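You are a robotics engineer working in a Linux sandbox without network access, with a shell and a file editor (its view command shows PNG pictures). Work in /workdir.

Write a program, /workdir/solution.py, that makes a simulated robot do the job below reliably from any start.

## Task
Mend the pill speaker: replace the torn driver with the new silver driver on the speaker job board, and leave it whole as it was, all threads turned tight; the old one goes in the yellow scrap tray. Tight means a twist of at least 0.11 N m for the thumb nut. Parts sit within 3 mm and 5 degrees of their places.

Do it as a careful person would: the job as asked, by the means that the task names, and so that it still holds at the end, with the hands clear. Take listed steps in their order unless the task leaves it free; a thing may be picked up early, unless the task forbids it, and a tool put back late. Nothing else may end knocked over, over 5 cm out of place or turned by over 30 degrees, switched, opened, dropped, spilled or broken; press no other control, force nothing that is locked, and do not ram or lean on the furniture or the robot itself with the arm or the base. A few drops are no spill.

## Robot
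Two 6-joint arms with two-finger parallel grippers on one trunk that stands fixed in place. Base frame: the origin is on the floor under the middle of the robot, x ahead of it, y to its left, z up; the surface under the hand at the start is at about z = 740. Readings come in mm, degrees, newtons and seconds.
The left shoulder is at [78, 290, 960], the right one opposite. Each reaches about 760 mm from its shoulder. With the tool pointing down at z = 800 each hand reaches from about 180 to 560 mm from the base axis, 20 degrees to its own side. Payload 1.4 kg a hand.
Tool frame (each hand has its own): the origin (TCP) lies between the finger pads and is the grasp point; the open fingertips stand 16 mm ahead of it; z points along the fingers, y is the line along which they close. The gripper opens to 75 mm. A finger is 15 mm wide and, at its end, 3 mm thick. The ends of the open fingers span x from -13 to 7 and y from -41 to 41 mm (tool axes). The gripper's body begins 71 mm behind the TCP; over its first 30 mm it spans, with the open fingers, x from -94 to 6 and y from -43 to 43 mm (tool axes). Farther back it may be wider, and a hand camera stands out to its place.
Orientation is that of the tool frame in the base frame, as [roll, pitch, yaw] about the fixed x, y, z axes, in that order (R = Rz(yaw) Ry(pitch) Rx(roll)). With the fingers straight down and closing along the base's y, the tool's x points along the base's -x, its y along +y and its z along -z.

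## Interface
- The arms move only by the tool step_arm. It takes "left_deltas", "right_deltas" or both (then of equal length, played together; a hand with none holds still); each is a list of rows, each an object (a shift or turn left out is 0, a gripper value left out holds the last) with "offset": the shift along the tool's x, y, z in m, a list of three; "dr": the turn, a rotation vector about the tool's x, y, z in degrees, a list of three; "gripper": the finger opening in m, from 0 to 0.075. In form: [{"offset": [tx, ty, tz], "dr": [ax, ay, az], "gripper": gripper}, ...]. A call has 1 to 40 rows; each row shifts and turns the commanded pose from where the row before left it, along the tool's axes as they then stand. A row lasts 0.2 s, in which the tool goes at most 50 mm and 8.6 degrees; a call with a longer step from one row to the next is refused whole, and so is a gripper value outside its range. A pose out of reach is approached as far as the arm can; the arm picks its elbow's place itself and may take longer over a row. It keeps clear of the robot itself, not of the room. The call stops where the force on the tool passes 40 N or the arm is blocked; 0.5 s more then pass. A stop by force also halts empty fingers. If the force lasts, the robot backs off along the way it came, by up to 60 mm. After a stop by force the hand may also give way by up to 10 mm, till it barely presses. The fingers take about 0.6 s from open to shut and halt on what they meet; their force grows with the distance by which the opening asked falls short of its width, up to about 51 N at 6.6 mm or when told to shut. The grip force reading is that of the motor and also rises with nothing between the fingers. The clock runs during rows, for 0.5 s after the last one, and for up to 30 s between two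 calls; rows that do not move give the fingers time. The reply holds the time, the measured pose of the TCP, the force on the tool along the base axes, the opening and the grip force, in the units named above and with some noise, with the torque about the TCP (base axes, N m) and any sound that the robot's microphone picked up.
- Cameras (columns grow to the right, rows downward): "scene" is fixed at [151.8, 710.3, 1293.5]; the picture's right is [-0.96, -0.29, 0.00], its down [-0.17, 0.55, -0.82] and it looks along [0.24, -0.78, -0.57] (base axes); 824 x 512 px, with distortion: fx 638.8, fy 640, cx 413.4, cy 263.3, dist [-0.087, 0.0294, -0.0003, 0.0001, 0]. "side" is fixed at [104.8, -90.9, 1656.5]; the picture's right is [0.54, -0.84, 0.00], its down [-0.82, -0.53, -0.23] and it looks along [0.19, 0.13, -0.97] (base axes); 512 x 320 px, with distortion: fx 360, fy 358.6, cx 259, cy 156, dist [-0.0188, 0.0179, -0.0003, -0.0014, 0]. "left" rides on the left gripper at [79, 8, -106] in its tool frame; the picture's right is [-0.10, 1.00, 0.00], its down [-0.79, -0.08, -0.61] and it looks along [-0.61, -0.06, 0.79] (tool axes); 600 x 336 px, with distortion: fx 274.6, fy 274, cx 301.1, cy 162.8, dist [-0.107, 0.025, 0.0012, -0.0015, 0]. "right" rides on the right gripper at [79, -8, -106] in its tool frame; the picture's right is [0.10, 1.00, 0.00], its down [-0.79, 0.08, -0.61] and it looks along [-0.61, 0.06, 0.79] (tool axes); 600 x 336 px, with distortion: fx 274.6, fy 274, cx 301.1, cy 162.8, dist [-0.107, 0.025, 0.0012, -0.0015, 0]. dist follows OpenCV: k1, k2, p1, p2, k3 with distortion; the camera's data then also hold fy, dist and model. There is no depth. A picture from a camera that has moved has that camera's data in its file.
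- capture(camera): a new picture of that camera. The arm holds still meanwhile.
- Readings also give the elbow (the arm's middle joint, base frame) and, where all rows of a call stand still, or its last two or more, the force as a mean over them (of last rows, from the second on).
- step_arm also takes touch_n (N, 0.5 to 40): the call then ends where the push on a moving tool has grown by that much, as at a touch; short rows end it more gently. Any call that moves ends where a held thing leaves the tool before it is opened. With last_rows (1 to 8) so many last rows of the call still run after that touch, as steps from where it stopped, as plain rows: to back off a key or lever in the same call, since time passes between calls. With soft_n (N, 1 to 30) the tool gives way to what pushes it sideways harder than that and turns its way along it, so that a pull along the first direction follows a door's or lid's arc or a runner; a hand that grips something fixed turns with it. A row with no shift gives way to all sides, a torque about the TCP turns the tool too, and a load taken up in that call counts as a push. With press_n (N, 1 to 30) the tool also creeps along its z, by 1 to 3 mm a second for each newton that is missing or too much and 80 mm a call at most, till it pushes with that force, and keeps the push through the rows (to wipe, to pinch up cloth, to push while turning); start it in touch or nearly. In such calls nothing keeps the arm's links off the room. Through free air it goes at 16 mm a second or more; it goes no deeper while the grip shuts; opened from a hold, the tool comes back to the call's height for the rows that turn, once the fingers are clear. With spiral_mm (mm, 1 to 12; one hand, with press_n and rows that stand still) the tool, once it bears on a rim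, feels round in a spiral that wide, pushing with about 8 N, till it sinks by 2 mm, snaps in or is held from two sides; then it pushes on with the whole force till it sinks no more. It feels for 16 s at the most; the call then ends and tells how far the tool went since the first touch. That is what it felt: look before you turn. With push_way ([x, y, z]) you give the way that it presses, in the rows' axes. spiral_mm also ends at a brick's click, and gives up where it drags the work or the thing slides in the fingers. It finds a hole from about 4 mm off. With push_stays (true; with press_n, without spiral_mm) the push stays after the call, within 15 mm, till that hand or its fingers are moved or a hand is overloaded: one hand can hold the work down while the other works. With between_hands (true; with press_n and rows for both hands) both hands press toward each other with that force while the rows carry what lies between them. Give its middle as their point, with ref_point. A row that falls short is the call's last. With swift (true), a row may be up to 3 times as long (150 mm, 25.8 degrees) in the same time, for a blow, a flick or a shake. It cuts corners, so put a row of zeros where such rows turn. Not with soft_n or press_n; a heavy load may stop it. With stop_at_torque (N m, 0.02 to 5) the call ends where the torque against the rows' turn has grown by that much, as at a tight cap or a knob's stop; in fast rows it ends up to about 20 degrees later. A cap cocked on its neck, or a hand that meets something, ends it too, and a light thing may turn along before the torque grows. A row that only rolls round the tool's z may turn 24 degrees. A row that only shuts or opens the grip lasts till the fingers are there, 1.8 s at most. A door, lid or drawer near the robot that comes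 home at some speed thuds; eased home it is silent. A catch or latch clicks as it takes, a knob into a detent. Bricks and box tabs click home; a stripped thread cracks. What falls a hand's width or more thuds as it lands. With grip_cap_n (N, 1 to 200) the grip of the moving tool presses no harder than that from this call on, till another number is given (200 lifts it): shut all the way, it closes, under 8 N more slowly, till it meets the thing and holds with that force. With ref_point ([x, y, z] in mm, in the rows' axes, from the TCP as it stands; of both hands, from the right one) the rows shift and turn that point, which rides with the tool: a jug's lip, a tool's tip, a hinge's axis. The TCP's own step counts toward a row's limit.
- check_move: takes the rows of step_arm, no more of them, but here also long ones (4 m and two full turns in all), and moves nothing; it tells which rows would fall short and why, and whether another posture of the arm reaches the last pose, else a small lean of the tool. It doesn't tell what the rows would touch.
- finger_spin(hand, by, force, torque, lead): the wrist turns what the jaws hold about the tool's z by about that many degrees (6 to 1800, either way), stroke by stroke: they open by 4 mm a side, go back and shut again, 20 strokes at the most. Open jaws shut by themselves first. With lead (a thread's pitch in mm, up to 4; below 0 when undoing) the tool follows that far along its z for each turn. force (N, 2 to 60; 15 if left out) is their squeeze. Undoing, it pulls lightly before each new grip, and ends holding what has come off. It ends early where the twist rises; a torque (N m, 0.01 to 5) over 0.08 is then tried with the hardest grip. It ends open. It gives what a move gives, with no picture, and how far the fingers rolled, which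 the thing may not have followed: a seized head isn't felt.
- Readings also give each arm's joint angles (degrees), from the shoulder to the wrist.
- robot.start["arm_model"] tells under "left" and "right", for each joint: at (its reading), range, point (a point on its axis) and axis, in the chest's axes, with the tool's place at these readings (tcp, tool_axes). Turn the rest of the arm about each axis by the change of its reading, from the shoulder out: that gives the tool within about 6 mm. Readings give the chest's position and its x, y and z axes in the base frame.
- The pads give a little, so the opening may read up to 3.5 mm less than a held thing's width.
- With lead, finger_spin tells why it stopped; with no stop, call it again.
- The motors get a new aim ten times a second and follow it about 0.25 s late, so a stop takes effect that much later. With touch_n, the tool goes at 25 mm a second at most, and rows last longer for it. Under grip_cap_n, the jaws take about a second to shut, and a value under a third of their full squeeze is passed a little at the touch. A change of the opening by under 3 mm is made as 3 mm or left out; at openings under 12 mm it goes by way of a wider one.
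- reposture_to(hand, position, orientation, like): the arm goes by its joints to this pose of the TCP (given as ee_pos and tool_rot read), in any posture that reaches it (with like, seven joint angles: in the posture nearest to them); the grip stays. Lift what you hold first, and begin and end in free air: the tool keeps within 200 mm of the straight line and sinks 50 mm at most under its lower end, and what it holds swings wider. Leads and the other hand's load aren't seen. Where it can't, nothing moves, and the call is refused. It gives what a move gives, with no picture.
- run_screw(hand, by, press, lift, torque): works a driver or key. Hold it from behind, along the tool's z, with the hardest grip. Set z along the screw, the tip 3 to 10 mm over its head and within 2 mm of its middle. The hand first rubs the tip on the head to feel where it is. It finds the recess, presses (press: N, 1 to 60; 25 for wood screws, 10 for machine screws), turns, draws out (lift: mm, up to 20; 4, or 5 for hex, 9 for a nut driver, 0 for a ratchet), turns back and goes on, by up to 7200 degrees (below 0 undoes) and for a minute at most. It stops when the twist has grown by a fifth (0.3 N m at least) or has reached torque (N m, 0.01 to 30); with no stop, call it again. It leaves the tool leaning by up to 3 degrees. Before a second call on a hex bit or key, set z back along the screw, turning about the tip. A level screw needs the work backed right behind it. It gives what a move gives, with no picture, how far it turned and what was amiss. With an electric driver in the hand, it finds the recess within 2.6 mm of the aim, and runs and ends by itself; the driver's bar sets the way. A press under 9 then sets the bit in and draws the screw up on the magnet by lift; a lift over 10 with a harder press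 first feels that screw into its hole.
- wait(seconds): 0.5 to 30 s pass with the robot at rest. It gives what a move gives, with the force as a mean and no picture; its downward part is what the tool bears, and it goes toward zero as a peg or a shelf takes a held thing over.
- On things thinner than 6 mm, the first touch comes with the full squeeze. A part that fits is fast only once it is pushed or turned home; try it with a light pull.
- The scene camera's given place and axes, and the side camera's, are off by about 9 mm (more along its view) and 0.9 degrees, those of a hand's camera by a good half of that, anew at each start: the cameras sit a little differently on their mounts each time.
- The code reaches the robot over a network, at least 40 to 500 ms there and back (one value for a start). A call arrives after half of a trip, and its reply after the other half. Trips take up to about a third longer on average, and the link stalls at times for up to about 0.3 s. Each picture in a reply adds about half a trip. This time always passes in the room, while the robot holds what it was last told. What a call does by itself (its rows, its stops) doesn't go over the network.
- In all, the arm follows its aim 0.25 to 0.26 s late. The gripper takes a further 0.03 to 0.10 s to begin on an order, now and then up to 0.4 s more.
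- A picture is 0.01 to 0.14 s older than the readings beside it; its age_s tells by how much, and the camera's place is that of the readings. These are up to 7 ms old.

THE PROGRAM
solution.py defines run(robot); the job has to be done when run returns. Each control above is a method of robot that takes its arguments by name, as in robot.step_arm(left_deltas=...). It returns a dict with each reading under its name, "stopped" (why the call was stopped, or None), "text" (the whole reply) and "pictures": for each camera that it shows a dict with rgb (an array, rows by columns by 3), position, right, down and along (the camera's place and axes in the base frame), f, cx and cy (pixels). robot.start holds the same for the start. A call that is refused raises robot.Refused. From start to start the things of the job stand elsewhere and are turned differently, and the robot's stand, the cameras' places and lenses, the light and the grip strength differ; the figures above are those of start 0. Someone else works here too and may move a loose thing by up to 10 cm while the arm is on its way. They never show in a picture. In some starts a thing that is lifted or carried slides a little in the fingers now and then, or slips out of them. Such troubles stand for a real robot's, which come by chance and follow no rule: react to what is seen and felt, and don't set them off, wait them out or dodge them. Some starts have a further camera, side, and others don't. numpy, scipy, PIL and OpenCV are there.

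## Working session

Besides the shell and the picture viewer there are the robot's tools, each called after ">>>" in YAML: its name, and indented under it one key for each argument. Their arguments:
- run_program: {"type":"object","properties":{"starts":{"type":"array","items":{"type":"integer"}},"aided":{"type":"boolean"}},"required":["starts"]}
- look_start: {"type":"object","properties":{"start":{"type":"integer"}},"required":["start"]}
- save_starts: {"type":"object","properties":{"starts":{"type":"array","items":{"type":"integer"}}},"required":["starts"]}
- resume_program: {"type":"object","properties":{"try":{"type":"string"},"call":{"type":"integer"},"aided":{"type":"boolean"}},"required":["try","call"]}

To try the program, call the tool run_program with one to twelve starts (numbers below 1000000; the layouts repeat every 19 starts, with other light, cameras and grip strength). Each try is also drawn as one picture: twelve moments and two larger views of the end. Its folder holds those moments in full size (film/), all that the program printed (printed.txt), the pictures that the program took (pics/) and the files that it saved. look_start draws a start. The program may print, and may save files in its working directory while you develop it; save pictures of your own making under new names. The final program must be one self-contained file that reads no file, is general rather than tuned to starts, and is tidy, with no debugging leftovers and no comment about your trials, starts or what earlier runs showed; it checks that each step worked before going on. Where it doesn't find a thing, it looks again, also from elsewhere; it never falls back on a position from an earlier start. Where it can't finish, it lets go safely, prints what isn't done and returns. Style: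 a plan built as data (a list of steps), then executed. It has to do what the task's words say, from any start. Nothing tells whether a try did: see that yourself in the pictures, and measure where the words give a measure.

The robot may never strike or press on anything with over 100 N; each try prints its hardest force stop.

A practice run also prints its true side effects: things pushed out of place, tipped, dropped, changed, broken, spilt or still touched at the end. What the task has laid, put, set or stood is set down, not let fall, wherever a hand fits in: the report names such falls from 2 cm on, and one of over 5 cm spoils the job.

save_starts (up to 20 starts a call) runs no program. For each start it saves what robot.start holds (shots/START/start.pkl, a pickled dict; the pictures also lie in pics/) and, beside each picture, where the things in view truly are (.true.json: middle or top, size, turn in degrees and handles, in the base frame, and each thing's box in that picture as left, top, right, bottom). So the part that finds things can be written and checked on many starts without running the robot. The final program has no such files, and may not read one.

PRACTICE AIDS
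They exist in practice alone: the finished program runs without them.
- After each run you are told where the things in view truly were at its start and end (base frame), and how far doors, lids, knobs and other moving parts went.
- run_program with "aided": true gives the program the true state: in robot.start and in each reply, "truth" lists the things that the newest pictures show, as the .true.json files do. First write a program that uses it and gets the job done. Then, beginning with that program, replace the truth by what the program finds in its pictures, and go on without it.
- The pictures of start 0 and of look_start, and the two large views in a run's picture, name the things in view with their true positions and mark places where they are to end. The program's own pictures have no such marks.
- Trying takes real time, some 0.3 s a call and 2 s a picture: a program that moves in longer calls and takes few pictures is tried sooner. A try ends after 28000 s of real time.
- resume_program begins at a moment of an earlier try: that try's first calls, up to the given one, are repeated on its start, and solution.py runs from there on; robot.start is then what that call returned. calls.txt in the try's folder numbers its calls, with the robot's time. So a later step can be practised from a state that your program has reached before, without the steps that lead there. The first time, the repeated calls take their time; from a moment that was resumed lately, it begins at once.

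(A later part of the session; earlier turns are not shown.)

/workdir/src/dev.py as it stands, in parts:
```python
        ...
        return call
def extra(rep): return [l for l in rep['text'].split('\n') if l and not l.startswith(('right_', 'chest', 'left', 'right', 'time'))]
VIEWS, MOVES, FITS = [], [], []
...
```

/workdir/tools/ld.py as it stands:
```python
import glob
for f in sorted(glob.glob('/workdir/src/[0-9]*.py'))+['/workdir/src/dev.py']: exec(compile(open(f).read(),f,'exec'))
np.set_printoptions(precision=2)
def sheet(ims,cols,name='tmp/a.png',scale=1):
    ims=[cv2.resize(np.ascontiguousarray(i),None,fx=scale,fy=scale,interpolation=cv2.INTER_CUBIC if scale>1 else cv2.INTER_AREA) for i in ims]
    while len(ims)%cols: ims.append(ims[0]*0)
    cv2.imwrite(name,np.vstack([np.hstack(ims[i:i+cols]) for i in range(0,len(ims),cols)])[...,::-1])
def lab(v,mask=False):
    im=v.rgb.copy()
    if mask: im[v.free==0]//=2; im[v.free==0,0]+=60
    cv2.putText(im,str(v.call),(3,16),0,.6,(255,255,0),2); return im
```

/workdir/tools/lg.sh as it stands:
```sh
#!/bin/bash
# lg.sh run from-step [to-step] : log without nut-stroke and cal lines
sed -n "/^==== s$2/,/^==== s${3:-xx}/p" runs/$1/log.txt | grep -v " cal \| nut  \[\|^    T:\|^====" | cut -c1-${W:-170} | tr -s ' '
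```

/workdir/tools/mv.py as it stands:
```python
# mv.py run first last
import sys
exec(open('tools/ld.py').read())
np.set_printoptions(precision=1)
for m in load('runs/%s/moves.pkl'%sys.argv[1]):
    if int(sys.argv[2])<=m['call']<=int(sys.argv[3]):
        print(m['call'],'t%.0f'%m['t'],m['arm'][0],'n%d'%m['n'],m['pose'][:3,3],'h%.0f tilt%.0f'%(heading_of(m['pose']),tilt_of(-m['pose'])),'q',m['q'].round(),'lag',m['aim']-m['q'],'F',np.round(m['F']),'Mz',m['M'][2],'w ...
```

>>> run_program:
  starts: [1,2,3,4]
  aided: true

```text
start 1: the program ran to its end; ended at 164 s after 102 calls; force stops 0; side effects: none; picture: runs/034_start1/film.png
truly, at the start (base frame, mm): pill speaker housing middle [526.0, 89.0, 776.0], turned -63.0 degrees; silver driver middle [494.0, 327.0, 762.0], turned -148.0 degrees; pill speaker grille middle [526.0, 89.0, 790.0], turned -63.0 degrees; yellow scrap tray top [521.0, -138.0, 753.0], turned 90.0 degrees; parts rest middle [368.0, 98.0, 756.0], turned -90.0 degrees; solder reel middle [331.0, -290.0, 754.0], turned -85.0 degrees; speaker job board middle [463.0, 98.0, 744.0], turned -90.0 degrees; scrap tray middle [521.0, -138.0, 759.0], turned -90.0 degrees; solder reel middle [331.0, -376.0, 754.0], turned -94.0 degrees; flux tin middle [331.0, -460.0, 755.0], turned -90.0 degrees; wooden caddy middle [571.0, -380.0, 762.0], turned -90.0 degrees
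truly, at the end (base frame, mm): pill speaker housing middle [526.0, 89.0, 776.0], turned -63.0 degrees; silver driver middle [494.0, 327.0, 762.0], turned -148.0 degrees; pill speaker grille middle [526.0, 89.0, 790.0], turned -63.0 degrees; yellow scrap tray top [521.0, -138.0, 753.0], turned 90.0 degrees; speaker job board middle [463.0, 98.0, 744.0], turned -90.0 degrees; parts rest middle [368.0, 98.0, 756.0], turned -90.0 degrees; solder reel middle [331.0, -290.0, 754.0], turned -85.0 degrees; solder reel middle [331.0, -376.0, 754.0], turned -94.0 degrees; scrap tray middle [521.0, -138.0, 759.0], turned -90.0 degrees; flux tin middle [331.0, -460.0, 755.0], turned -90.0 degrees; speaker leaflet middle [770.0, 54.0, 873.0], turned -91.0 degrees; wooden caddy middle [571.0, -380.0, 762.0], turned -90.0 degrees; blue cloth middle [747.0, 434.0, 762.0], its own corners [[766.0, 372.0, 741.0], [686.0, 342.0, 758.0], [718.0, 497.0, 741.0], [888.0, 389.0, 760.0]], 19% lying open
    trouble: the left arm can't reach [521.  69. 869.]
    trouble: the left arm can't reach [521.  69. 869.]
    trouble: the speaker has been moved
FAILED at 1 find the speaker call 102

start 2: the program ran to its end; ended at 1846 s after 788 calls; force stops 0; side effects: none; picture: runs/034_start2/film.png
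truly, at the start (base frame, mm): pill speaker housing middle [447.0, 82.0, 776.0], turned -104.0 degrees; silver driver middle [300.0, 217.0, 762.0], turned -39.0 degrees; pill speaker grille middle [447.0, 82.0, 790.0], turned -104.0 degrees; yellow scrap tray top [454.0, -115.0, 753.0], turned -135.0 degrees; parts rest middle [264.0, 46.0, 756.0], turned -92.0 degrees; speaker job board middle [359.0, 43.0, 744.0], turned -92.0 degrees; scrap tray middle [454.0, -115.0, 759.0], turned 45.0 degrees; solder reel middle [231.0, -340.0, 754.0], turned -85.0 degrees; solder reel middle [231.0, -426.0, 754.0], turned -94.0 degrees; speaker leaflet middle [677.0, 7.0, 873.0], turned -92.0 degrees
truly, at the end (base frame, mm): pill speaker housing middle [445.0, 78.0, 776.0], turned -104.0 degrees; silver driver middle [458.0, 125.0, 775.0], turned -15.0 degrees; pill speaker grille middle [445.0, 78.0, 790.0], turned -104.0 degrees; torn driver middle [455.0, -122.0, 766.0], turned -164.0 degrees; yellow scrap tray top [454.0, -115.0, 753.0], turned -135.0 degrees; solder reel middle [231.0, -340.0, 754.0], turned -85.0 degrees; solder reel middle [231.0, -426.0, 754.0], turned -94.0 degrees; flux tin middle [231.0, -510.0, 755.0], turned -90.0 degrees; wooden caddy middle [471.0, -430.0, 762.0], turned -90.0 degrees; parts rest middle [264.0, 46.0, 756.0], turned -92.0 degrees; scrap tray middle [454.0, -115.0, 759.0], turned 45.0 degrees; speaker job board middle [359.0, 43.0, 744.0], turned -92.0 degrees; blue cloth middle [647.0, 384.0, 762.0], its own corners [[666.0, 322.0, 741.0], [586.0, 291.0, 758.0], [618.0, 447.0, 741.0], [788.0, 339.0, 760.0]], 19% lying open
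    trouble: the left arm is held back
    trouble: the gasket doesn't sit right
    trouble: the gasket doesn't sit right
DONE call 788 t 1845.4

start 3: the program ran to its end; ended at 181 s after 108 calls; force stops 0; side effects: none; picture: runs/034_start3/film.png
truly, at the start (base frame, mm): pill speaker housing middle [501.0, 98.0, 776.0], turned -69.0 degrees; silver driver middle [461.0, 424.0, 762.0], turned -14.0 degrees; pill speaker grille middle [501.0, 98.0, 790.0], turned -69.0 degrees; yellow scrap tray top [509.0, -87.0, 753.0], turned 89.0 degrees; parts rest middle [358.0, 151.0, 756.0], turned -91.0 degrees; speaker job board middle [453.0, 149.0, 744.0], turned -91.0 degrees; solder reel middle [331.0, -240.0, 754.0], turned -85.0 degrees; scrap tray middle [509.0, -87.0, 759.0], turned -91.0 degrees; solder reel middle [331.0, -326.0, 754.0], turned -94.0 degrees; flux tin middle [331.0, -410.0, 755.0], turned -90.0 degrees
truly, at the end (base frame, mm): pill speaker housing middle [501.0, 98.0, 776.0], turned -69.0 degrees; silver driver middle [461.0, 424.0, 762.0], turned -14.0 degrees; pill speaker grille middle [501.0, 98.0, 790.0], turned -69.0 degrees; yellow scrap tray top [509.0, -87.0, 753.0], turned 89.0 degrees; speaker job board middle [453.0, 149.0, 744.0], turned -91.0 degrees; parts rest middle [358.0, 151.0, 756.0], turned -91.0 degrees; scrap tray middle [509.0, -87.0, 759.0], turned -91.0 degrees; solder reel middle [331.0, -326.0, 754.0], turned -94.0 degrees; solder reel middle [331.0, -240.0, 754.0], turned -85.0 degrees; flux tin middle [331.0, -410.0, 755.0], turned -90.0 degrees; speaker leaflet middle [766.0, 167.0, 873.0], turned -94.0 degrees; wooden caddy middle [571.0, -330.0, 762.0], turned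 -90.0 degrees
    trouble: the left arm can't reach [495.  79. 869.]
    trouble: the left arm can't reach [495.  79. 869.]
    trouble: the left arm can't reach [495.  79. 869.]
FAILED at 1 find the speaker call 108

start 4: the program ran to its end; ended at 1422 s after 707 calls; force stops 1, the hardest at 45 N; side effects: none; picture: runs/034_start4/film.png
truly, at the start (base frame, mm): pill speaker housing middle [508.0, 34.0, 776.0], turned -96.0 degrees; silver driver middle [382.0, 114.0, 762.0], turned 41.0 degrees; pill speaker grille middle [508.0, 34.0, 790.0], turned -96.0 degrees; yellow scrap tray top [411.0, -195.0, 753.0], turned -60.0 degrees; parts rest middle [310.0, -5.0, 756.0], turned -91.0 degrees; scrap tray middle [411.0, -195.0, 759.0], turned 120.0 degrees; speaker job board middle [405.0, -7.0, 744.0], turned -91.0 degrees; solder reel middle [281.0, -390.0, 754.0], turned -85.0 degrees; solder reel middle [281.0, -476.0, 754.0], turned -94.0 degrees; speaker leaflet middle [710.0, -66.0, 873.0], turned -96.0 degrees
truly, at the end (base frame, mm): pill speaker housing middle [499.0, 39.0, 776.0], turned -96.0 degrees; silver driver middle [505.0, 87.0, 775.0], turned 84.0 degrees; pill speaker grille middle [499.0, 39.0, 790.0], turned -96.0 degrees; torn driver middle [412.0, -199.0, 766.0], turned 29.0 degrees; yellow scrap tray top [411.0, -195.0, 753.0], turned -60.0 degrees; solder reel middle [281.0, -390.0, 754.0], turned -85.0 degrees; solder reel middle [281.0, -476.0, 754.0], turned -94.0 degrees; scrap tray middle [411.0, -195.0, 759.0], turned 120.0 degrees; flux tin middle [281.0, -560.0, 755.0], turned -90.0 degrees; wooden caddy middle [521.0, -480.0, 762.0], turned -90.0 degrees; parts rest middle [311.0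, -5.0, 756.0], turned -91.0 degrees; speaker job board middle [406.0, -7.0, 744.0], turned -91.0 degrees
    trouble: the left arm stopped in row 2 (left hand): the force on the tool passed its limit at 45 N (the readings are from after the stop)
    trouble: the first nut isn't on its stud
    trouble: the left arm is held back
DONE call 707 t 1421.9
```

```bash
cd /workdir; tools/lg.sh 034_start1 01 | head -20; grep " cal " runs/034_start1/log.txt | tr -s ' ' | tail -22; python tools/mv.py 034_start1 22 36
```

```text
# find the speaker
 c30 l speaker [540.7 73. 759. ] 118.4 d [-16.1 13.3 10. -2.5 -4.6 -0.9] ag 0.00
 learn_arms c30 t46
 TROUBLE the left arm can't reach [521. 69. 869.] @ learn_arms:1044/vantage:1029/travel:904/cross:923/move:662/path:639/lead:611
 regroup c44 t70
 c59 l speaker [539.7 72.5 758.9] 118.3 d [-17.1 13.6 9.9 -2.5 -4.6 -0.7] ag 0.00
 learn_arms c59 t92
 TROUBLE the left arm can't reach [521. 69. 869.] @ learn_arms:1044/vantage:1029/travel:904/cross:923/move:662/path:639/lead:611
 regroup c73 t117
 c88 l speaker [540.3 73. 758.6] 118.4 d [-18.5 13. 9.6 -2.5 -4.5 -1. ] ag 0.00
 learn_arms c88 t138
 TROUBLE the speaker has been moved @ <module>:75/find_speaker:1075/learn_arms:1044/sight:1020
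 c32 cal l n1 worst 0.1 [533.7 81.2 118.7]
 c34 cal l n2 worst 3.1 [530.2 80.9 114.3]
 c36 cal l n3 worst 6.0 [532.7 83.7 116.6]
 c38 cal l n4 worst 10.4 [531. 83.2 116.7]
 c40 cal l n5 worst 9.8 [530.5 82.5 116.7]
 c42 cal l n6 worst 11.3 [531.8 83.6 116.2]
 c44 cal l n7 worst 14.0 [531.1 83.2 116.7]
 c61 cal l n1 worst 0.1 [534.5 82.7 118.7]
 c63 cal l n2 worst 3.7 [530.2 81.4 113.7]
 c65 cal l n3 worst 7.7 [533.3 84. 116.7]
 c67 cal l n4 worst 8.9 [530.8 83.3 116.3]
 c69 cal l n5 worst 8.7 [530.5 82.6 116.5]
 c71 cal l n6 worst 10.0 [531.8 83.7 116.1]
 c73 cal l n7 worst 14.1 [531.3 83.3 116.6]
 c90 cal l n1 worst 0.1 [533.7 81.4 118.7]
 c92 cal l n2 worst 2.8 [529.8 80.6 113.2]
 c94 cal l n3 worst 7.2 [532.7 83.7 116.3]
 c96 cal l n4 worst 9.7 [530.8 83.1 116.4]
 c98 cal l n5 worst 9.1 [530.4 82.4 116.3]
 c100 cal l n6 worst 11.0 [531.6 83.6 115.8]
 c102 cal l n7 worst 15.1 [531.1 83.2 116.4]
23 t36 l n7 [359.5 124.7 955.2] h-1 tilt5 q [28. 21. 85. 70. 93. 27.] lag [-0.3  0.4 -0.3  0.5  0.5  0.5] F [-6.  3. -2.] Mz -0.06 w 75.0 overview/travel/cross 
25 t38 l n6 [264.  106.4 951.1] h-0 tilt6 q [36. 14. 96. 74. 87. 36.] lag [-0.3 -2.   1.4  0.4 -0.8  0.2] F [ 5. -2.  1.] Mz -0.03 w 75.0 overview/travel/cross 
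27 t42 l n14 [291.1  30.5 951.2] h-50 tilt15 q [50. 14. 94. 57. 90. -0.] lag [ 0.3 -1.2  0.6 -0.5 -0.6 -0.7] F [ 4. -4.  2.] Mz 0.05 w 75.0 overview/travel/cross 
29 t46 l n10 [526.8  81.1 904.1] h-25 tilt23 q [25. 46. 58. 53. 90. -0.] lag [ 0.1  0.9 -0.3  0.7  0.5  0.7] F [-9.  4. -2.] Mz -0.04 w 75.0 vantage/travel/cross 
31 t48 l n5 [501.3  92.6 892.9] h-25 tilt10 q [25. 55. 43. 72. 90.  0.] lag [ 0.3  1.3 -1.2  0.9 -0.5  0.5] F [-9.  4. -3.] Mz -0.03 w 75.0 vantage/travel/cross 
33 t52 l n11 [521.5 111.  852. ] h-73 tilt11 q [ 23.  53.  55.  61.  80. -50.] lag [-0.2 -0.3  0.5 -0.7 -0.5 -0.6] F [ 5. -3.  3.] Mz 0.09 w 75.0 vantage/travel/cross 
35 t55 l n8 [543.4 123.  885.8] h-107 tilt15 q [ 19.  57.  38.  77.  75. -83.] lag [-0.3  1.6 -0.8  0.6 -0.6 -0.7] F [-10.   3.  -2.] Mz 0.05 w 75.0 vantage/travel/cross 
```

```bash
cd /workdir; for s in 2 4; do echo == $s; grep -n "TROUBLE\|   ! \|^# " runs/034_start$s/log.txt | grep -v "torque grew" | cut -c1-150; done
```

```text
== 2
2:# find where the cameras sit on the hands
4:# find the speaker
17:# find the board, the tray and the new driver
19:# bring the speaker within reach of both arms
46:# pull the grille off
51:   ! 143 step_arm None ['heard: pop']
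57:# unscrew the first thumb nut
80:   TROUBLE the left arm is held back  @ take_out:1796/set_aside:1488/put:1471/move:664/lag:673
97:# unscrew the second thumb nut
123:# take the clamp plate out
134:# take the gasket out
145:# see which driver is torn
148:# put the torn driver into the scrap tray
167:# put the new driver in
181:# put the gasket back
193:   TROUBLE the gasket doesn't sit right  @ _run_code:88/<module>:75/put_in:1816/fit:1567
222:   TROUBLE the gasket doesn't sit right  @ _run_code:88/<module>:75/put_in:1816/fit:1567
253:# put the clamp plate back
267:# screw the second thumb nut tight
293:# screw the first thumb nut tight
323:# press the grille on
334:   ! 761 step_arm None ['heard: snap']
340:# stand the speaker where it was
347:# take the hands clear
== 4
2:# find where the cameras sit on the hands
4:# find the speaker
13:# find the board, the tray and the new driver
15:# bring the speaker within reach of both arms
42:# pull the grille off
47:   ! 132 step_arm None ['heard: pop']
53:# unscrew the first thumb nut
80:   ! 207 step_arm stopped in row 2 (left hand): the force on the tool passed its limit at 45 N (the readings are from after the stop); the commande
81:   TROUBLE the left arm stopped in row 2 (left hand): the force on the tool passed its limit at 45 N (the readings are from after the stop)  @ take
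83:   ! 208 reposture_to None ['stops so far: 1, the hardest at 45 N']
84:   ! 209 step_arm None ['stops so far: 1, the hardest at 45 N']
85:   ! 210 reposture_to None ['stops so far: 1, the hardest at 45 N']
86:   ! 211 step_arm None ['stops so far: 1, the hardest at 45 N']
88:   ! 212 step_arm None ['stops so far: 1, the hardest at 45 N']
91:   ! 214 step_arm None ['stops so far: 1, the hardest at 45 N']
95:   ! 216 step_arm None ['stops so far: 1, the hardest at 45 N']
98:   ! 218 step_arm None ['stops so far: 1, the hardest at 45 N']
99:   ! 220 step_arm None ['stops so far: 1, the hardest at 45 N']
100:   ! 222 step_arm None ['stops so far: 1, the hardest at 45 N']
101:   ! 224 step_arm None ['stops so far: 1, the hardest at 45 N']
102:   ! 226 step_arm None ['stops so far: 1, the hardest at 45 N']
103:   ! 228 step_arm None ['stops so far: 1, the hardest at 45 N']
104:   ! 229 step_arm None ['stops so far: 1, the hardest at 45 N']
105:   ! 231 step_arm None ['stops so far: 1, the hardest at 45 N']
106:   ! 233 step_arm None ['stops so far: 1, the hardest at 45 N']
107:   ! 235 step_arm None ['stops so far: 1, the hardest at 45 N']
108:   ! 237 step_arm None ['stops so far: 1, the hardest at 45 N']
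112:   ! 239 step_arm None ['stops so far: 1, the hardest at 45 N']
113:   ! 240 step_arm None ['stops so far: 1, the hardest at 45 N']
115:   ! 242 step_arm None ['stops so far: 1, the hardest at 45 N']
117:   ! 244 step_arm None ['stops so far: 1, the hardest at 45 N']
118:   ! 245 step_arm None ['stops so far: 1, the hardest at 45 N']
121:   ! 247 step_arm None ['stops so far: 1, the hardest at 45 N']
123:   ! 249 step_arm None ['stops so far: 1, the hardest at 45 N']
124:   ! 250 step_arm None ['stops so far: 1, the hardest at 45 N']
126:   TROUBLE the first nut isn't on its stud  @ take_out:1789/unscrew:1709/swing_back:1677/see_nut:1660
128:   ! 252 reposture_to None ['stops so far: 1, the hardest at 45 N']
129:   ! 253 step_arm None ['stops so far: 1, the hardest at 45 N']
130:   ! 254 reposture_to None ['stops so far: 1, the hardest at 45 N']
131:   ! 255 step_arm None ['stops so far: 1, the hardest at 45 N']
133:   ! 256 step_arm None ['stops so far: 1, the hardest at 45 N']
136:   ! 258 step_arm None ['stops so far: 1, the hardest at 45 N']
140:   ! 260 step_arm None ['stops so far: 1, the hardest at 45 N']
143:   ! 262 step_arm None ['stops so far: 1, the hardest at 45 N']
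144:   ! 264 step_arm None ['stops so far: 1, the hardest at 45 N']
145:   ! 266 step_arm None ['stops so far: 1, the hardest at 45 N']
146:   ! 268 step_arm None ['stops so far: 1, the hardest at 45 N']
147:   ! 270 step_arm None ['stops so far: 1, the hardest at 45 N']
148:   ! 272 step_arm None ['stops so far: 1, the hardest at 45 N']
149:   ! 273 step_arm None ['stops so far: 1, the hardest at 45 N']
150:   ! 275 step_arm None ['stops so far: 1, the hardest at 45 N']
151:   ! 277 step_arm None ['stops so far: 1, the hardest at 45 N']
152:   ! 279 step_arm None ['stops so far: 1, the hardest at 45 N']
153:   ! 281 step_arm None ['stops so far: 1, the hardest at 45 N']
157:   ! 283 step_arm None ['stops so far: 1, the hardest at 45 N']
158:   ! 284 step_arm None ['stops so far: 1, the hardest at 45 N']
160:   ! 286 step_arm None ['stops so far: 1, the hardest at 45 N']
162:   ! 288 step_arm None ['stops so far: 1, the hardest at 45 N']
163:   ! 289 step_arm None ['stops so far: 1, the hardest at 45 N']
166:   ! 291 step_arm None ['stops so far: 1, the hardest at 45 N']
171:   ! 294 step_arm None ['stops so far: 1, the hardest at 45 N']
173:   ! 296 step_arm None ['stops so far: 1, the hardest at 45 N']
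174:   ! 297 step_arm None ['stops so far: 1, the hardest at 45 N']
175:   ! 298 step_arm None ['stops so far: 1, the hardest at 45 N']
176:   ! 299 step_arm None ['stops so far: 1, the hardest at 45 N']
177:   ! 300 step_arm None ['stops so far: 1, the hardest at 45 N']
181:# unscrew the second thumb nut
185:   ! 302 step_arm None ['stops so far: 1, the hardest at 45 N']
187:   ! 304 step_arm None ['stops so far: 1, the hardest at 45 N']
189:   ! 306 step_arm None ['stops so far: 1, the hardest at 45 N']
190:   ! 307 step_arm None ['stops so far: 1, the hardest at 45 N']
191:   ! 308 step_arm None ['stops so far: 1, the hardest at 45 N']
193:   ! 310 step_arm None ['stops so far: 1, the hardest at 45 N']
194:   ! 311 step_arm None ['stops so far: 1, the hardest at 45 N']
196:   ! 313 step_arm None ['stops so far: 1, the hardest at 45 N']
197:   ! 314 step_arm None ['stops so far: 1, the hardest at 45 N']
199:   ! 316 step_arm None ['stops so far: 1, the hardest at 45 N']
200:   ! 317 step_arm None ['stops so far: 1, the hardest at 45 N']
202:   ! 319 step_arm None ['stops so far: 1, the hardest at 45 N']
203:   ! 320 step_arm None ['stops so far: 1, the hardest at 45 N']
205:   ! 322 step_arm None ['stops so far: 1, the hardest at 45 N']
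206:   ! 323 step_arm None ['stops so far: 1, the hardest at 45 N']
208:   ! 325 step_arm None ['stops so far: 1, the hardest at 45 N']
209:   ! 326 step_arm None ['stops so far: 1, the hardest at 45 N']
211:   ! 328 step_arm None ['stops so far: 1, the hardest at 45 N']
212:   ! 329 step_arm None ['stops so far: 1, the hardest at 45 N']
214:   ! 331 step_arm None ['stops so far: 1, the hardest at 45 N']
215:   ! 332 step_arm None ['stops so far: 1, the hardest at 45 N']
217:   ! 334 step_arm None ['stops so far: 1, the hardest at 45 N']
218:   ! 335 step_arm None ['stops so far: 1, the hardest at 45 N']
220:   ! 337 step_arm None ['stops so far: 1, the hardest at 45 N']
223:   ! 339 step_arm None ['stops so far: 1, the hardest at 45 N']
228:   ! 342 step_arm None ['stops so far: 1, the hardest at 45 N']
230:   ! 344 step_arm None ['stops so far: 1, the hardest at 45 N']
231:   ! 345 step_arm None ['stops so far: 1, the hardest at 45 N']
232:   ! 346 step_arm None ['stops so far: 1, the hardest at 45 N']
233:   ! 347 step_arm None ['stops so far: 1, the hardest at 45 N']
234:   ! 348 step_arm None ['stops so far: 1, the hardest at 45 N']
238:# take the clamp plate out
242:   ! 350 step_arm None ['stops so far: 1, the hardest at 45 N']
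244:   ! 352 step_arm None ['stops so far: 1, the hardest at 45 N']
245:   ! 353 step_arm None ['stops so far: 1, the hardest at 45 N']
246:   ! 354 step_arm None ['stops so far: 1, the hardest at 45 N']
248:   ! 356 step_arm None ['stops so far: 1, the hardest at 45 N']
250:   ! 357 step_arm None ['stops so far: 1, the hardest at 45 N']
252:   ! 359 step_arm None ['stops so far: 1, the hardest at 45 N']
253:   ! 360 step_arm None ['stops so far: 1, the hardest at 45 N']
254:   ! 361 step_arm None ['stops so far: 1, the hardest at 45 N']
255:   ! 362 step_arm None ['stops so far: 1, the hardest at 45 N']
256:   ! 363 step_arm None ['stops so far: 1, the hardest at 45 N']
260:# take the gasket out
264:   ! 365 step_arm None ['stops so far: 1, the hardest at 45 N']
266:   ! 367 step_arm None ['stops so far: 1, the hardest at 45 N']
267:   ! 368 step_arm None ['stops so far: 1, the hardest at 45 N']
268:   ! 369 step_arm None ['stops so far: 1, the hardest at 45 N']
269:   ! 370 step_arm None ['stops so far: 1, the hardest at 45 N']
270:   ! 371 step_arm None ['stops so far: 1, the hardest at 45 N']
272:   ! 373 step_arm None ['stops so far: 1, the hardest at 45 N']
274:   ! 374 step_arm None ['stops so far: 1, the hardest at 45 N']
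276:   ! 376 step_arm None ['stops so far: 1, the hardest at 45 N']
277:   ! 377 step_arm None ['stops so far: 1, the hardest at 45 N']
278:   ! 378 step_arm None ['stops so far: 1, the hardest at 45 N']
279:   ! 379 step_arm None ['stops so far: 1, the hardest at 45 N']
280:   ! 380 step_arm None ['stops so far: 1, the hardest at 45 N']
284:# see which driver is torn
285:   ! 382 step_arm None ['stops so far: 1, the hardest at 45 N']
288:# put the torn driver into the scrap tray
292:   ! 384 step_arm None ['stops so far: 1, the hardest at 45 N']
294:   ! 386 step_arm None ['stops so far: 1, the hardest at 45 N']
295:   ! 387 step_arm None ['stops so far: 1, the hardest at 45 N']
296:   ! 388 step_arm None ['stops so far: 1, the hardest at 45 N']
298:   ! 390 step_arm None ['stops so far: 1, the hardest at 45 N']
300:   ! 391 step_arm None ['stops so far: 1, the hardest at 45 N']
302:   ! 393 step_arm None ['stops so far: 1, the hardest at 45 N']
303:   ! 394 step_arm None ['stops so far: 1, the hardest at 45 N']
304:   ! 395 step_arm None ['stops so far: 1, the hardest at 45 N']
305:   ! 396 step_arm None ['stops so far: 1, the hardest at 45 N']
306:   ! 397 step_arm None ['stops so far: 1, the hardest at 45 N']
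310:   ! 399 step_arm None ['stops so far: 1, the hardest at 45 N']
311:   ! 400 step_arm None ['stops so far: 1, the hardest at 45 N']
313:   ! 402 step_arm None ['stops so far: 1, the hardest at 45 N']
314:   ! 403 step_arm None ['stops so far: 1, the hardest at 45 N']
315:   ! 404 step_arm None ['stops so far: 1, the hardest at 45 N']
316:   ! 405 step_arm None ['stops so far: 1, the hardest at 45 N']
318:   ! 407 step_arm None ['stops so far: 1, the hardest at 45 N']
320:   ! 408 step_arm None ['stops so far: 1, the hardest at 45 N']
323:   ! 410 step_arm None ['stops so far: 1, the hardest at 45 N']
324:   ! 411 step_arm None ['stops so far: 1, the hardest at 45 N']
325:   ! 412 step_arm None ['stops so far: 1, the hardest at 45 N']
326:   ! 413 step_arm None ['stops so far: 1, the hardest at 45 N']
327:   ! 414 step_arm None ['stops so far: 1, the hardest at 45 N']
331:# put the new driver in
336:   ! 416 step_arm None ['stops so far: 1, the hardest at 45 N']
337:   ! 417 step_arm None ['stops so far: 1, the hardest at 45 N']
339:   ! 419 step_arm None ['stops so far: 1, the hardest at 45 N']
340:   ! 420 step_arm None ['stops so far: 1, the hardest at 45 N']
341:   ! 421 step_arm None ['stops so far: 1, the hardest at 45 N']
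343:   ! 423 step_arm None ['stops so far: 1, the hardest at 45 N']
345:   ! 424 step_arm None ['stops so far: 1, the hardest at 45 N']
348:   ! 426 step_arm None ['stops so far: 1, the hardest at 45 N']
349:   ! 427 step_arm None ['stops so far: 1, the hardest at 45 N']
350:   ! 428 step_arm None ['stops so far: 1, the hardest at 45 N']
351:   ! 429 step_arm None ['stops so far: 1, the hardest at 45 N']
352:   ! 430 step_arm None ['stops so far: 1, the hardest at 45 N']
353:   ! 431 step_arm None ['stops so far: 1, the hardest at 45 N']
355:   ! 433 step_arm None ['stops so far: 1, the hardest at 45 N']
356:   ! 434 step_arm None ['stops so far: 1, the hardest at 45 N']
357:   ! 435 step_arm None ['stops so far: 1, the hardest at 45 N']
358:   ! 436 step_arm None ['stops so far: 1, the hardest at 45 N']
359:   ! 437 step_arm None ['stops so far: 1, the hardest at 45 N']
363:# put the gasket back
368:   ! 439 step_arm None ['stops so far: 1, the hardest at 45 N']
370:   ! 441 step_arm None ['stops so far: 1, the hardest at 45 N']
371:   ! 442 step_arm None ['stops so far: 1, the hardest at 45 N']
372:   ! 443 reposture_to None ['stops so far: 1, the hardest at 45 N']
373:   TROUBLE the left arm is held back  @ put_in:1816/fit:1552/fetch:1497/pick:1423/approach:686/lag:673
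375:   ! 444 reposture_to None ['stops so far: 1, the hardest at 45 N']
376:   ! 445 step_arm None ['stops so far: 1, the hardest at 45 N']
377:   ! 446 reposture_to None ['stops so far: 1, the hardest at 45 N']
378:   ! 447 step_arm None ['stops so far: 1, the hardest at 45 N']
380:   ! 448 step_arm None ['stops so far: 1, the hardest at 45 N']
383:   ! 450 step_arm None ['stops so far: 1, the hardest at 45 N']
387:   ! 452 step_arm None ['stops so far: 1, the hardest at 45 N']
390:   ! 454 step_arm None ['stops so far: 1, the hardest at 45 N']
393:   ! 456 step_arm None ['stops so far: 1, the hardest at 45 N']
396:   ! 458 step_arm None ['stops so far: 1, the hardest at 45 N']
397:   ! 459 step_arm None ['stops so far: 1, the hardest at 45 N']
400:   ! 461 step_arm None ['stops so far: 1, the hardest at 45 N']
403:   ! 463 step_arm None ['stops so far: 1, the hardest at 45 N']
404:   ! 464 step_arm None ['stops so far: 1, the hardest at 45 N']
405:   ! 466 step_arm None ['stops so far: 1, the hardest at 45 N']
406:   ! 468 step_arm None ['stops so far: 1, the hardest at 45 N']
407:   ! 470 step_arm None ['stops so far: 1, the hardest at 45 N']
408:   ! 472 step_arm None ['stops so far: 1, the hardest at 45 N']
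409:   ! 474 step_arm None ['stops so far: 1, the hardest at 45 N']
410:   ! 475 step_arm None ['stops so far: 1, the hardest at 45 N']
411:   ! 477 step_arm None ['stops so far: 1, the hardest at 45 N']
412:   ! 479 step_arm None ['stops so far: 1, the hardest at 45 N']
413:   ! 481 step_arm None ['stops so far: 1, the hardest at 45 N']
414:   ! 483 step_arm None ['stops so far: 1, the hardest at 45 N']
419:   ! 485 step_arm None ['stops so far: 1, the hardest at 45 N']
420:   ! 486 step_arm None ['stops so far: 1, the hardest at 45 N']
422:   ! 488 step_arm None ['stops so far: 1, the hardest at 45 N']
424:   ! 490 step_arm None ['stops so far: 1, the hardest at 45 N']
425:   ! 491 step_arm None ['stops so far: 1, the hardest at 45 N']
426:   ! 492 step_arm None ['stops so far: 1, the hardest at 45 N']
427:   ! 493 step_arm None ['stops so far: 1, the hardest at 45 N']
428:   ! 494 step_arm None ['stops so far: 1, the hardest at 45 N']
430:   ! 496 step_arm None ['stops so far: 1, the hardest at 45 N']
432:   ! 497 step_arm None ['stops so far: 1, the hardest at 45 N']
435:   ! 499 step_arm None ['stops so far: 1, the hardest at 45 N']
436:   ! 500 step_arm None ['stops so far: 1, the hardest at 45 N']
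437:   ! 501 step_arm None ['stops so far: 1, the hardest at 45 N']
438:   ! 502 step_arm None ['stops so far: 1, the hardest at 45 N']
439:   ! 503 step_arm None ['stops so far: 1, the hardest at 45 N']
440:   ! 504 step_arm None ['stops so far: 1, the hardest at 45 N']
441:   ! 505 step_arm None ['stops so far: 1, the hardest at 45 N']
443:   ! 507 step_arm None ['stops so far: 1, the hardest at 45 N']
444:   ! 508 step_arm None ['stops so far: 1, the hardest at 45 N']
445:   ! 509 step_arm None ['stops so far: 1, the hardest at 45 N']
446:   ! 510 step_arm None ['stops so far: 1, the hardest at 45 N']
447:   ! 511 step_arm None ['stops so far: 1, the hardest at 45 N']
448:   ! 512 step_arm None ['stops so far: 1, the hardest at 45 N']
449:   ! 513 step_arm None ['stops so far: 1, the hardest at 45 N']
450:   ! 514 step_arm None ['stops so far: 1, the hardest at 45 N']
454:# put the clamp plate back
459:   ! 516 step_arm None ['stops so far: 1, the hardest at 45 N']
461:   ! 518 step_arm None ['stops so far: 1, the hardest at 45 N']
462:   ! 519 step_arm None ['stops so far: 1, the hardest at 45 N']
463:   ! 520 step_arm None ['stops so far: 1, the hardest at 45 N']
464:   ! 521 step_arm None ['stops so far: 1, the hardest at 45 N']
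466:   ! 523 step_arm None ['stops so far: 1, the hardest at 45 N']
468:   ! 524 step_arm None ['stops so far: 1, the hardest at 45 N']
471:   ! 526 step_arm None ['stops so far: 1, the hardest at 45 N']
472:   ! 527 step_arm None ['stops so far: 1, the hardest at 45 N']
473:   ! 528 step_arm None ['stops so far: 1, the hardest at 45 N']
474:   ! 529 step_arm None ['stops so far: 1, the hardest at 45 N']
475:   ! 530 step_arm None ['stops so far: 1, the hardest at 45 N']
477:   ! 532 step_arm None ['stops so far: 1, the hardest at 45 N']
478:   ! 533 step_arm None ['stops so far: 1, the hardest at 45 N']
479:   ! 534 step_arm None ['stops so far: 1, the hardest at 45 N']
480:   ! 535 step_arm None ['stops so far: 1, the hardest at 45 N']
481:   ! 536 step_arm None ['stops so far: 1, the hardest at 45 N']
485:# screw the second thumb nut tight
491:   ! 538 step_arm None ['stops so far: 1, the hardest at 45 N']
493:   ! 540 step_arm None ['stops so far: 1, the hardest at 45 N']
494:   ! 541 step_arm None ['stops so far: 1, the hardest at 45 N']
495:   ! 542 step_arm None ['stops so far: 1, the hardest at 45 N']
497:   ! 544 step_arm None ['stops so far: 1, the hardest at 45 N']
499:   ! 545 step_arm None ['stops so far: 1, the hardest at 45 N']
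502:   ! 547 step_arm None ['stops so far: 1, the hardest at 45 N']
503:   ! 548 step_arm None ['stops so far: 1, the hardest at 45 N']
504:   ! 549 step_arm None ['stops so far: 1, the hardest at 45 N']
505:   ! 550 step_arm None ['stops so far: 1, the hardest at 45 N']
506:   ! 551 step_arm None ['stops so far: 1, the hardest at 45 N']
507:   ! 552 step_arm None ['stops so far: 1, the hardest at 45 N']
508:   ! 553 step_arm None ['stops so far: 1, the hardest at 45 N']
510:   ! 555 step_arm None ['stops so far: 1, the hardest at 45 N']
511:   ! 556 step_arm None ['stops so far: 1, the hardest at 45 N']
512:   ! 557 step_arm None ['stops so far: 1, the hardest at 45 N']
514:   ! 559 step_arm None ['stops so far: 1, the hardest at 45 N']
515:   ! 560 step_arm None ['stops so far: 1, the hardest at 45 N']
517:   ! 562 step_arm None ['stops so far: 1, the hardest at 45 N']
518:   ! 563 step_arm None ['stops so far: 1, the hardest at 45 N']
520:   ! 565 step_arm None ['stops so far: 1, the hardest at 45 N']
521:   ! 566 step_arm None ['stops so far: 1, the hardest at 45 N']
523:   ! 568 step_arm None ['stops so far: 1, the hardest at 45 N']
524:   ! 569 step_arm None ['stops so far: 1, the hardest at 45 N']
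526:   ! 571 step_arm None ['stops so far: 1, the hardest at 45 N']
527:   ! 572 step_arm None ['stops so far: 1, the hardest at 45 N']
529:   ! 574 step_arm None ['stops so far: 1, the hardest at 45 N']
530:   ! 575 step_arm None ['stops so far: 1, the hardest at 45 N']
532:   ! 577 step_arm None ['stops so far: 1, the hardest at 45 N']
533:   ! 578 step_arm None ['stops so far: 1, the hardest at 45 N']
535:   ! 580 step_arm None ['stops so far: 1, the hardest at 45 N']
536:   ! 581 step_arm None ['stops so far: 1, the hardest at 45 N']
538:   ! 583 step_arm None ['stops so far: 1, the hardest at 45 N']
539:   ! 584 step_arm None ['stops so far: 1, the hardest at 45 N']
540:   ! 585 step_arm None ['stops so far: 1, the hardest at 45 N']
542:   ! 587 step_arm None ['stops so far: 1, the hardest at 45 N']
544:   ! 589 step_arm None ['stops so far: 1, the hardest at 45 N']
545:   ! 590 step_arm None ['stops so far: 1, the hardest at 45 N']
546:   ! 591 step_arm None ['stops so far: 1, the hardest at 45 N']
547:   ! 592 step_arm None ['stops so far: 1, the hardest at 45 N']
548:   ! 593 step_arm None ['stops so far: 1, the hardest at 45 N']
549:   ! 594 step_arm None ['stops so far: 1, the hardest at 45 N']
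550:   ! 595 step_arm None ['stops so far: 1, the hardest at 45 N']
551:   ! 596 step_arm None ['stops so far: 1, the hardest at 45 N']
552:   ! 597 step_arm None ['stops so far: 1, the hardest at 45 N']
553:   ! 598 step_arm None ['stops so far: 1, the hardest at 45 N']
554:   ! 599 step_arm None ['stops so far: 1, the hardest at 45 N']
558:# screw the first thumb nut tight
564:   ! 602 reposture_to None ['stops so far: 1, the hardest at 45 N']
565:   ! 603 step_arm None ['stops so far: 1, the hardest at 45 N']
567:   ! 605 step_arm None ['stops so far: 1, the hardest at 45 N']
568:   ! 606 step_arm None ['stops so far: 1, the hardest at 45 N']
569:   ! 607 step_arm None ['stops so far: 1, the hardest at 45 N']
571:   ! 609 step_arm None ['stops so far: 1, the hardest at 45 N']
573:   ! 610 step_arm None ['stops so far: 1, the hardest at 45 N']
576:   ! 612 step_arm None ['stops so far: 1, the hardest at 45 N']
577:   ! 613 step_arm None ['stops so far: 1, the hardest at 45 N']
578:   ! 614 step_arm None ['stops so far: 1, the hardest at 45 N']
579:   ! 615 step_arm None ['stops so far: 1, the hardest at 45 N']
580:   ! 616 step_arm None ['stops so far: 1, the hardest at 45 N']
581:   ! 617 step_arm None ['stops so far: 1, the hardest at 45 N']
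582:   ! 618 step_arm None ['stops so far: 1, the hardest at 45 N']
584:   ! 620 step_arm None ['stops so far: 1, the hardest at 45 N']
585:   ! 621 step_arm None ['stops so far: 1, the hardest at 45 N']
586:   ! 622 step_arm None ['stops so far: 1, the hardest at 45 N']
588:   ! 624 step_arm None ['stops so far: 1, the hardest at 45 N']
589:   ! 625 step_arm None ['stops so far: 1, the hardest at 45 N']
591:   ! 627 step_arm None ['stops so far: 1, the hardest at 45 N']
592:   ! 628 step_arm None ['stops so far: 1, the hardest at 45 N']
594:   ! 630 step_arm None ['stops so far: 1, the hardest at 45 N']
595:   ! 631 step_arm None ['stops so far: 1, the hardest at 45 N']
597:   ! 633 step_arm None ['stops so far: 1, the hardest at 45 N']
598:   ! 634 step_arm None ['stops so far: 1, the hardest at 45 N']
600:   ! 636 step_arm None ['stops so far: 1, the hardest at 45 N']
601:   ! 637 step_arm None ['stops so far: 1, the hardest at 45 N']
603:   ! 639 step_arm None ['stops so far: 1, the hardest at 45 N']
604:   ! 640 step_arm None ['stops so far: 1, the hardest at 45 N']
606:   ! 642 step_arm None ['stops so far: 1, the hardest at 45 N']
607:   ! 643 step_arm None ['stops so far: 1, the hardest at 45 N']
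609:   ! 645 step_arm None ['stops so far: 1, the hardest at 45 N']
610:   ! 646 step_arm None ['stops so far: 1, the hardest at 45 N']
612:   ! 648 step_arm None ['stops so far: 1, the hardest at 45 N']
614:   ! 650 step_arm None ['stops so far: 1, the hardest at 45 N']
615:   ! 651 step_arm None ['stops so far: 1, the hardest at 45 N']
616:   ! 652 step_arm None ['stops so far: 1, the hardest at 45 N']
617:   ! 653 step_arm None ['stops so far: 1, the hardest at 45 N']
618:   ! 654 step_arm None ['stops so far: 1, the hardest at 45 N']
619:   ! 655 step_arm None ['stops so far: 1, the hardest at 45 N']
620:   ! 656 step_arm None ['stops so far: 1, the hardest at 45 N']
621:   ! 657 step_arm None ['stops so far: 1, the hardest at 45 N']
622:   ! 658 step_arm None ['stops so far: 1, the hardest at 45 N']
623:   ! 659 step_arm None ['stops so far: 1, the hardest at 45 N']
627:# press the grille on
632:   ! 662 reposture_to None ['stops so far: 1, the hardest at 45 N']
633:   ! 663 step_arm None ['stops so far: 1, the hardest at 45 N']
635:   ! 665 step_arm None ['stops so far: 1, the hardest at 45 N']
636:   ! 666 step_arm None ['stops so far: 1, the hardest at 45 N']
637:   ! 667 step_arm None ['stops so far: 1, the hardest at 45 N']
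639:   ! 669 step_arm None ['stops so far: 1, the hardest at 45 N']
641:   ! 670 step_arm None ['stops so far: 1, the hardest at 45 N']
644:   ! 672 step_arm None ['stops so far: 1, the hardest at 45 N']
645:   ! 673 step_arm None ['stops so far: 1, the hardest at 45 N']
646:   ! 674 step_arm None ['stops so far: 1, the hardest at 45 N']
647:   ! 675 step_arm None ['stops so far: 1, the hardest at 45 N']
648:   ! 676 step_arm None ['stops so far: 1, the hardest at 45 N']
649:   ! 677 step_arm None ['stops so far: 1, the hardest at 45 N']
651:   ! 679 step_arm None ['stops so far: 1, the hardest at 45 N']
652:   ! 680 step_arm None ['stops so far: 1, the hardest at 45 N']
653:   ! 681 step_arm None ['stops so far: 1, the hardest at 45 N']
654:   ! 682 step_arm None ['heard: snap', 'stops so far: 1, the hardest at 45 N']
655:   ! 683 step_arm None ['stops so far: 1, the hardest at 45 N']
656:   ! 684 step_arm None ['stops so far: 1, the hardest at 45 N']
657:   ! 685 step_arm None ['stops so far: 1, the hardest at 45 N']
658:   ! 686 step_arm None ['stops so far: 1, the hardest at 45 N']
659:   ! 687 step_arm None ['stops so far: 1, the hardest at 45 N']
660:   ! 688 step_arm None ['stops so far: 1, the hardest at 45 N']
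663:   ! 690 step_arm None ['stops so far: 1, the hardest at 45 N']
667:# stand the speaker where it was
669:   ! 692 step_arm None ['stops so far: 1, the hardest at 45 N']
671:   ! 694 step_arm None ['stops so far: 1, the hardest at 45 N']
672:   ! 695 step_arm None ['stops so far: 1, the hardest at 45 N']
673:   ! 696 step_arm None ['stops so far: 1, the hardest at 45 N']
674:   ! 698 step_arm None ['stops so far: 1, the hardest at 45 N']
676:   ! 699 step_arm None ['stops so far: 1, the hardest at 45 N']
677:   ! 701 step_arm None ['stops so far: 1, the hardest at 45 N']
678:   ! 702 step_arm None ['stops so far: 1, the hardest at 45 N']
679:   ! 703 step_arm None ['stops so far: 1, the hardest at 45 N']
680:   ! 704 step_arm None ['stops so far: 1, the hardest at 45 N']
681:   ! 705 step_arm None ['stops so far: 1, the hardest at 45 N']
685:# take the hands clear
686:   ! 707 step_arm None ['stops so far: 1, the hardest at 45 N']
```

```bash
cd /workdir; sed -i "s/('right_', 'chest', 'left', 'right', 'time')/('right_', 'chest', 'left', 'right', 'time', 'stops so')/" src/dev.py; sed -i 's/|^====" |/|^====\\|stops so far: ., the hardest at .. N.\\]" |/' tools/lg.sh; sed -i 's/| tr -s . .$/| tr -s " " | head -${N:-60}/' tools/lg.sh; tail -1 tools/lg.sh
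grep -n "c20[0-7] \|c24[0-9] \|c25[0-9] \|comes_off" runs/034_start4/log.txt | head -24 | cut -c1-130 | tr -s ' '; python tools/mv.py 034_start4 198 211 | cut -c1-190; python tools/mv.py 034_start4 240 251 | cut -c1-190
```

```text
sed -n "/^==== s$2/,/^==== s${3:-xx}/p" runs/$1/log.txt | grep -v " cal \| nut  \[\|^    T:\|^====\|stops so far: ., the hardest at .. N.\]" | cut -c1-${W:-170} | tr -s " " | head -${N:-60}
71: comes_off c188 t384 left first nut
75: c200 l first nut [288.7 289.7 799.6] 94.8 d [8.8 6.3 0. 0. 0. 0. ] ag 0.88
76: comes_off c201 t442 left first nut
77: c202 l speaker [293.4 198.1 749.5] 92.1 d [-3. 0.7 0.5 0.1 0.1 -2.7] ag 0.75
78: c204 l speaker [293.3 197.9 749.5] 91.8 d [-0.1 -0.1 -0. 0.1 0.1 -0.3] ag 0.80
79: c206 l speaker [293.8 198. 749.5] 92.0 d [ 0.4 -0.1 -0. 0.1 0.1 -0.1] ag 0.82
81: TROUBLE the left arm stopped in row 2 (left hand): the force on the tool passed its limit at 45 N (the readings are from aft
82: regroup c207 t446
114: c241 l speaker [291.4 197.6 749.6] 91.3 d [ 0.7 0.4 0.6 0.2 -0.1 -0.1] ag 0.56
116: c243 l first nut [291.2 290.4 799.9] 91.3 d [2. 0.2 0. 0. 0. 0. ] ag 0.90
119: comes_off c245 t509 left first nut
120: c246 l speaker [291.9 198.9 750.3] 91.9 d [-1.6 1.1 1.3 0.2 0. 0.7] ag 0.75
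122: c248 l speaker NONE [287.7 202.6 750.2] 90.8 d [-4.1 3.7 -0.1 0. -0. -1.2] ag 0.38
125: c251 l first nut NONE [291.7 292.1 800.7] 91.9 d [3. 0.7 0. 0. 0. 0. ] ag 0.00
127: regroup c251 t518
132: search c255 t522 speaker
135: search c257 t526 grille
137: c259 l grille [501.3 110.2 748.7] 89.0 d [ 0.5 0.5 -0.3 0.1 0.1 0.1] ag 0.00
139: search c259 t529 new driver
164: comes_off c289 t580 left first nut
221: comes_off c337 t691 left second nut
198 t435 l n111 [291.8 287.6 818.8] h-9 tilt5 q [  6.  18. 124.  44.  94.  -2.] lag [   8.3  -18.8   21.7   -6.3   -1.7 -115.3] F [-1.  5.  5.] Mz 0.04 w 18.9 comes_off 
199 t440 l n19 [275.6 271.2 816.7] h12 tilt4 q [  5.  16. 127.  44.  91.  17.] lag [   8.6  -14.4   14.7   -5.4   -1.4 -115.6] F [-6.  0.  1.] Mz 0.04 w 35.8 unscrew/swing_back/stroke 
201 t442 l n20 [284.1 268.7 819.2] h117 tilt2 q [ -3.   3. 142.  40.  90. 115.] lag [ -6.7   4.1  -4.8  -2.2  -0.3 -17.9] F [ 3. -2.  0.] Mz -0.1 w 16.5 unscrew/stroke 
203 t443 l n8 [284.8 268.4 818.8] h119 tilt2 q [ -3.   3. 142.  40.  90. 117.] lag [-0.3 -5.  -4.3  7.9  1.  -1.8] F [ 2. -2.  2.] Mz -0.07 w 16.6 comes_off 
205 t445 l n8 [291.1 267.  815.3] h119 tilt2 q [ -3.   3. 143.  38.  89. 117.] lag [-0.2 -6.9 -6.  12.9  1.8 -1.9] F [-2. -2. 15.] Mz 0.04 w 16.3 comes_off 
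207 t446 l n4 [300.7 267.7 808.6] h120 tilt3 q [ -3.   5. 143.  33.  88. 117.] lag [0. 0. 0. 0. 0. 0.] F [-1.  1.  3.] Mz -0.03 w 17.0 comes_off stopped in row 2 (left hand): the force on th
209 t448 l n1 [301.2 267.6 809.2] h120 tilt3 q [ -3.   5. 143.  33.  88. 117.] lag [ 0.1  0.1  0.  -0.   0.2 -0. ] F [ 0.  1. -0.] Mz 0.04 w 30.9 free_hands/grip 
211 t450 l n5 [302.1 266.6 839.5] h119 tilt3 q [ -3.  -0. 140.  42.  88. 117.] lag [-0.1 -0.6 -1.2  0.9  0.2 -0.1] F [ 0.  0. -2.] Mz 0.0 w 30.9 free_hands/rise 
240 t498 l n6 [288.6 287.1 860.9] h-2 tilt1 q [  3.   9. 123.  51.  90.   1.] lag [ 0.   0.2  0.7 -0.4 -0.4 -0. ] F [0. 1. 1.] Mz -0.02 w 35.5 over_nut/travel/cross 
242 t503 l n17 [290.3 288.9 845.6] h-110 tilt0 q [ 13.  -0. 137.  45.  90. -97.] lag [-0.4 -0.9  0.6 -0.3 -0.6 -0.9] F [ 3. -3. -0.] Mz 0.04 w 35.5 unscrew/over_nut 
244 t505 l n5 [290.1 290.9 816.2] h-111 tilt0 q [ 13.   5. 141.  38.  90. -98.] lag [-0.2  0.6  0.2 -0.1  0.7 -0.3] F [-1. -2.  2.] Mz 0.04 w 35.5 unscrew/over_nut 
245 t509 l n15 [288.6 290.6 816.3] h104 tilt1 q [ -8.   5. 140.  38.  91.  97.] lag [ 0.  -1.2  0.4 -0.5  0.   1.3] F [ 3.  1. -2.] Mz -0.09 w 18.9 unscrew/stroke 
247 t511 l n7 [284.4 289.6 839.4] h104 tilt2 q [ -8.   1. 138.  46.  91.  97.] lag [-0.4 -1.3 -1.3  0.4  0.6 -0.5] F [-0. -1. -7.] Mz 0.03 w 18.9 comes_off 
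249 t514 l n7 [283.3 296.8 816.9] h104 tilt3 q [ -8.   5. 140.  40.  93.  97.] lag [-0.1  0.8  0.9 -2.3 -2.8  0.5] F [-1.  1.  7.] Mz -0.03 w 18.9 comes_off 
250 t518 l n15 [276.7 306.2 821.3] h-108 tilt4 q [ 12.   4. 141.  41.  93. -96.] lag [ 0.3 -1.3  0.2 -2.9 -3.6 -2.1] F [ 2.  1. -1.] Mz 0.13 w 35.7 unscrew/swing_back/stroke 
```

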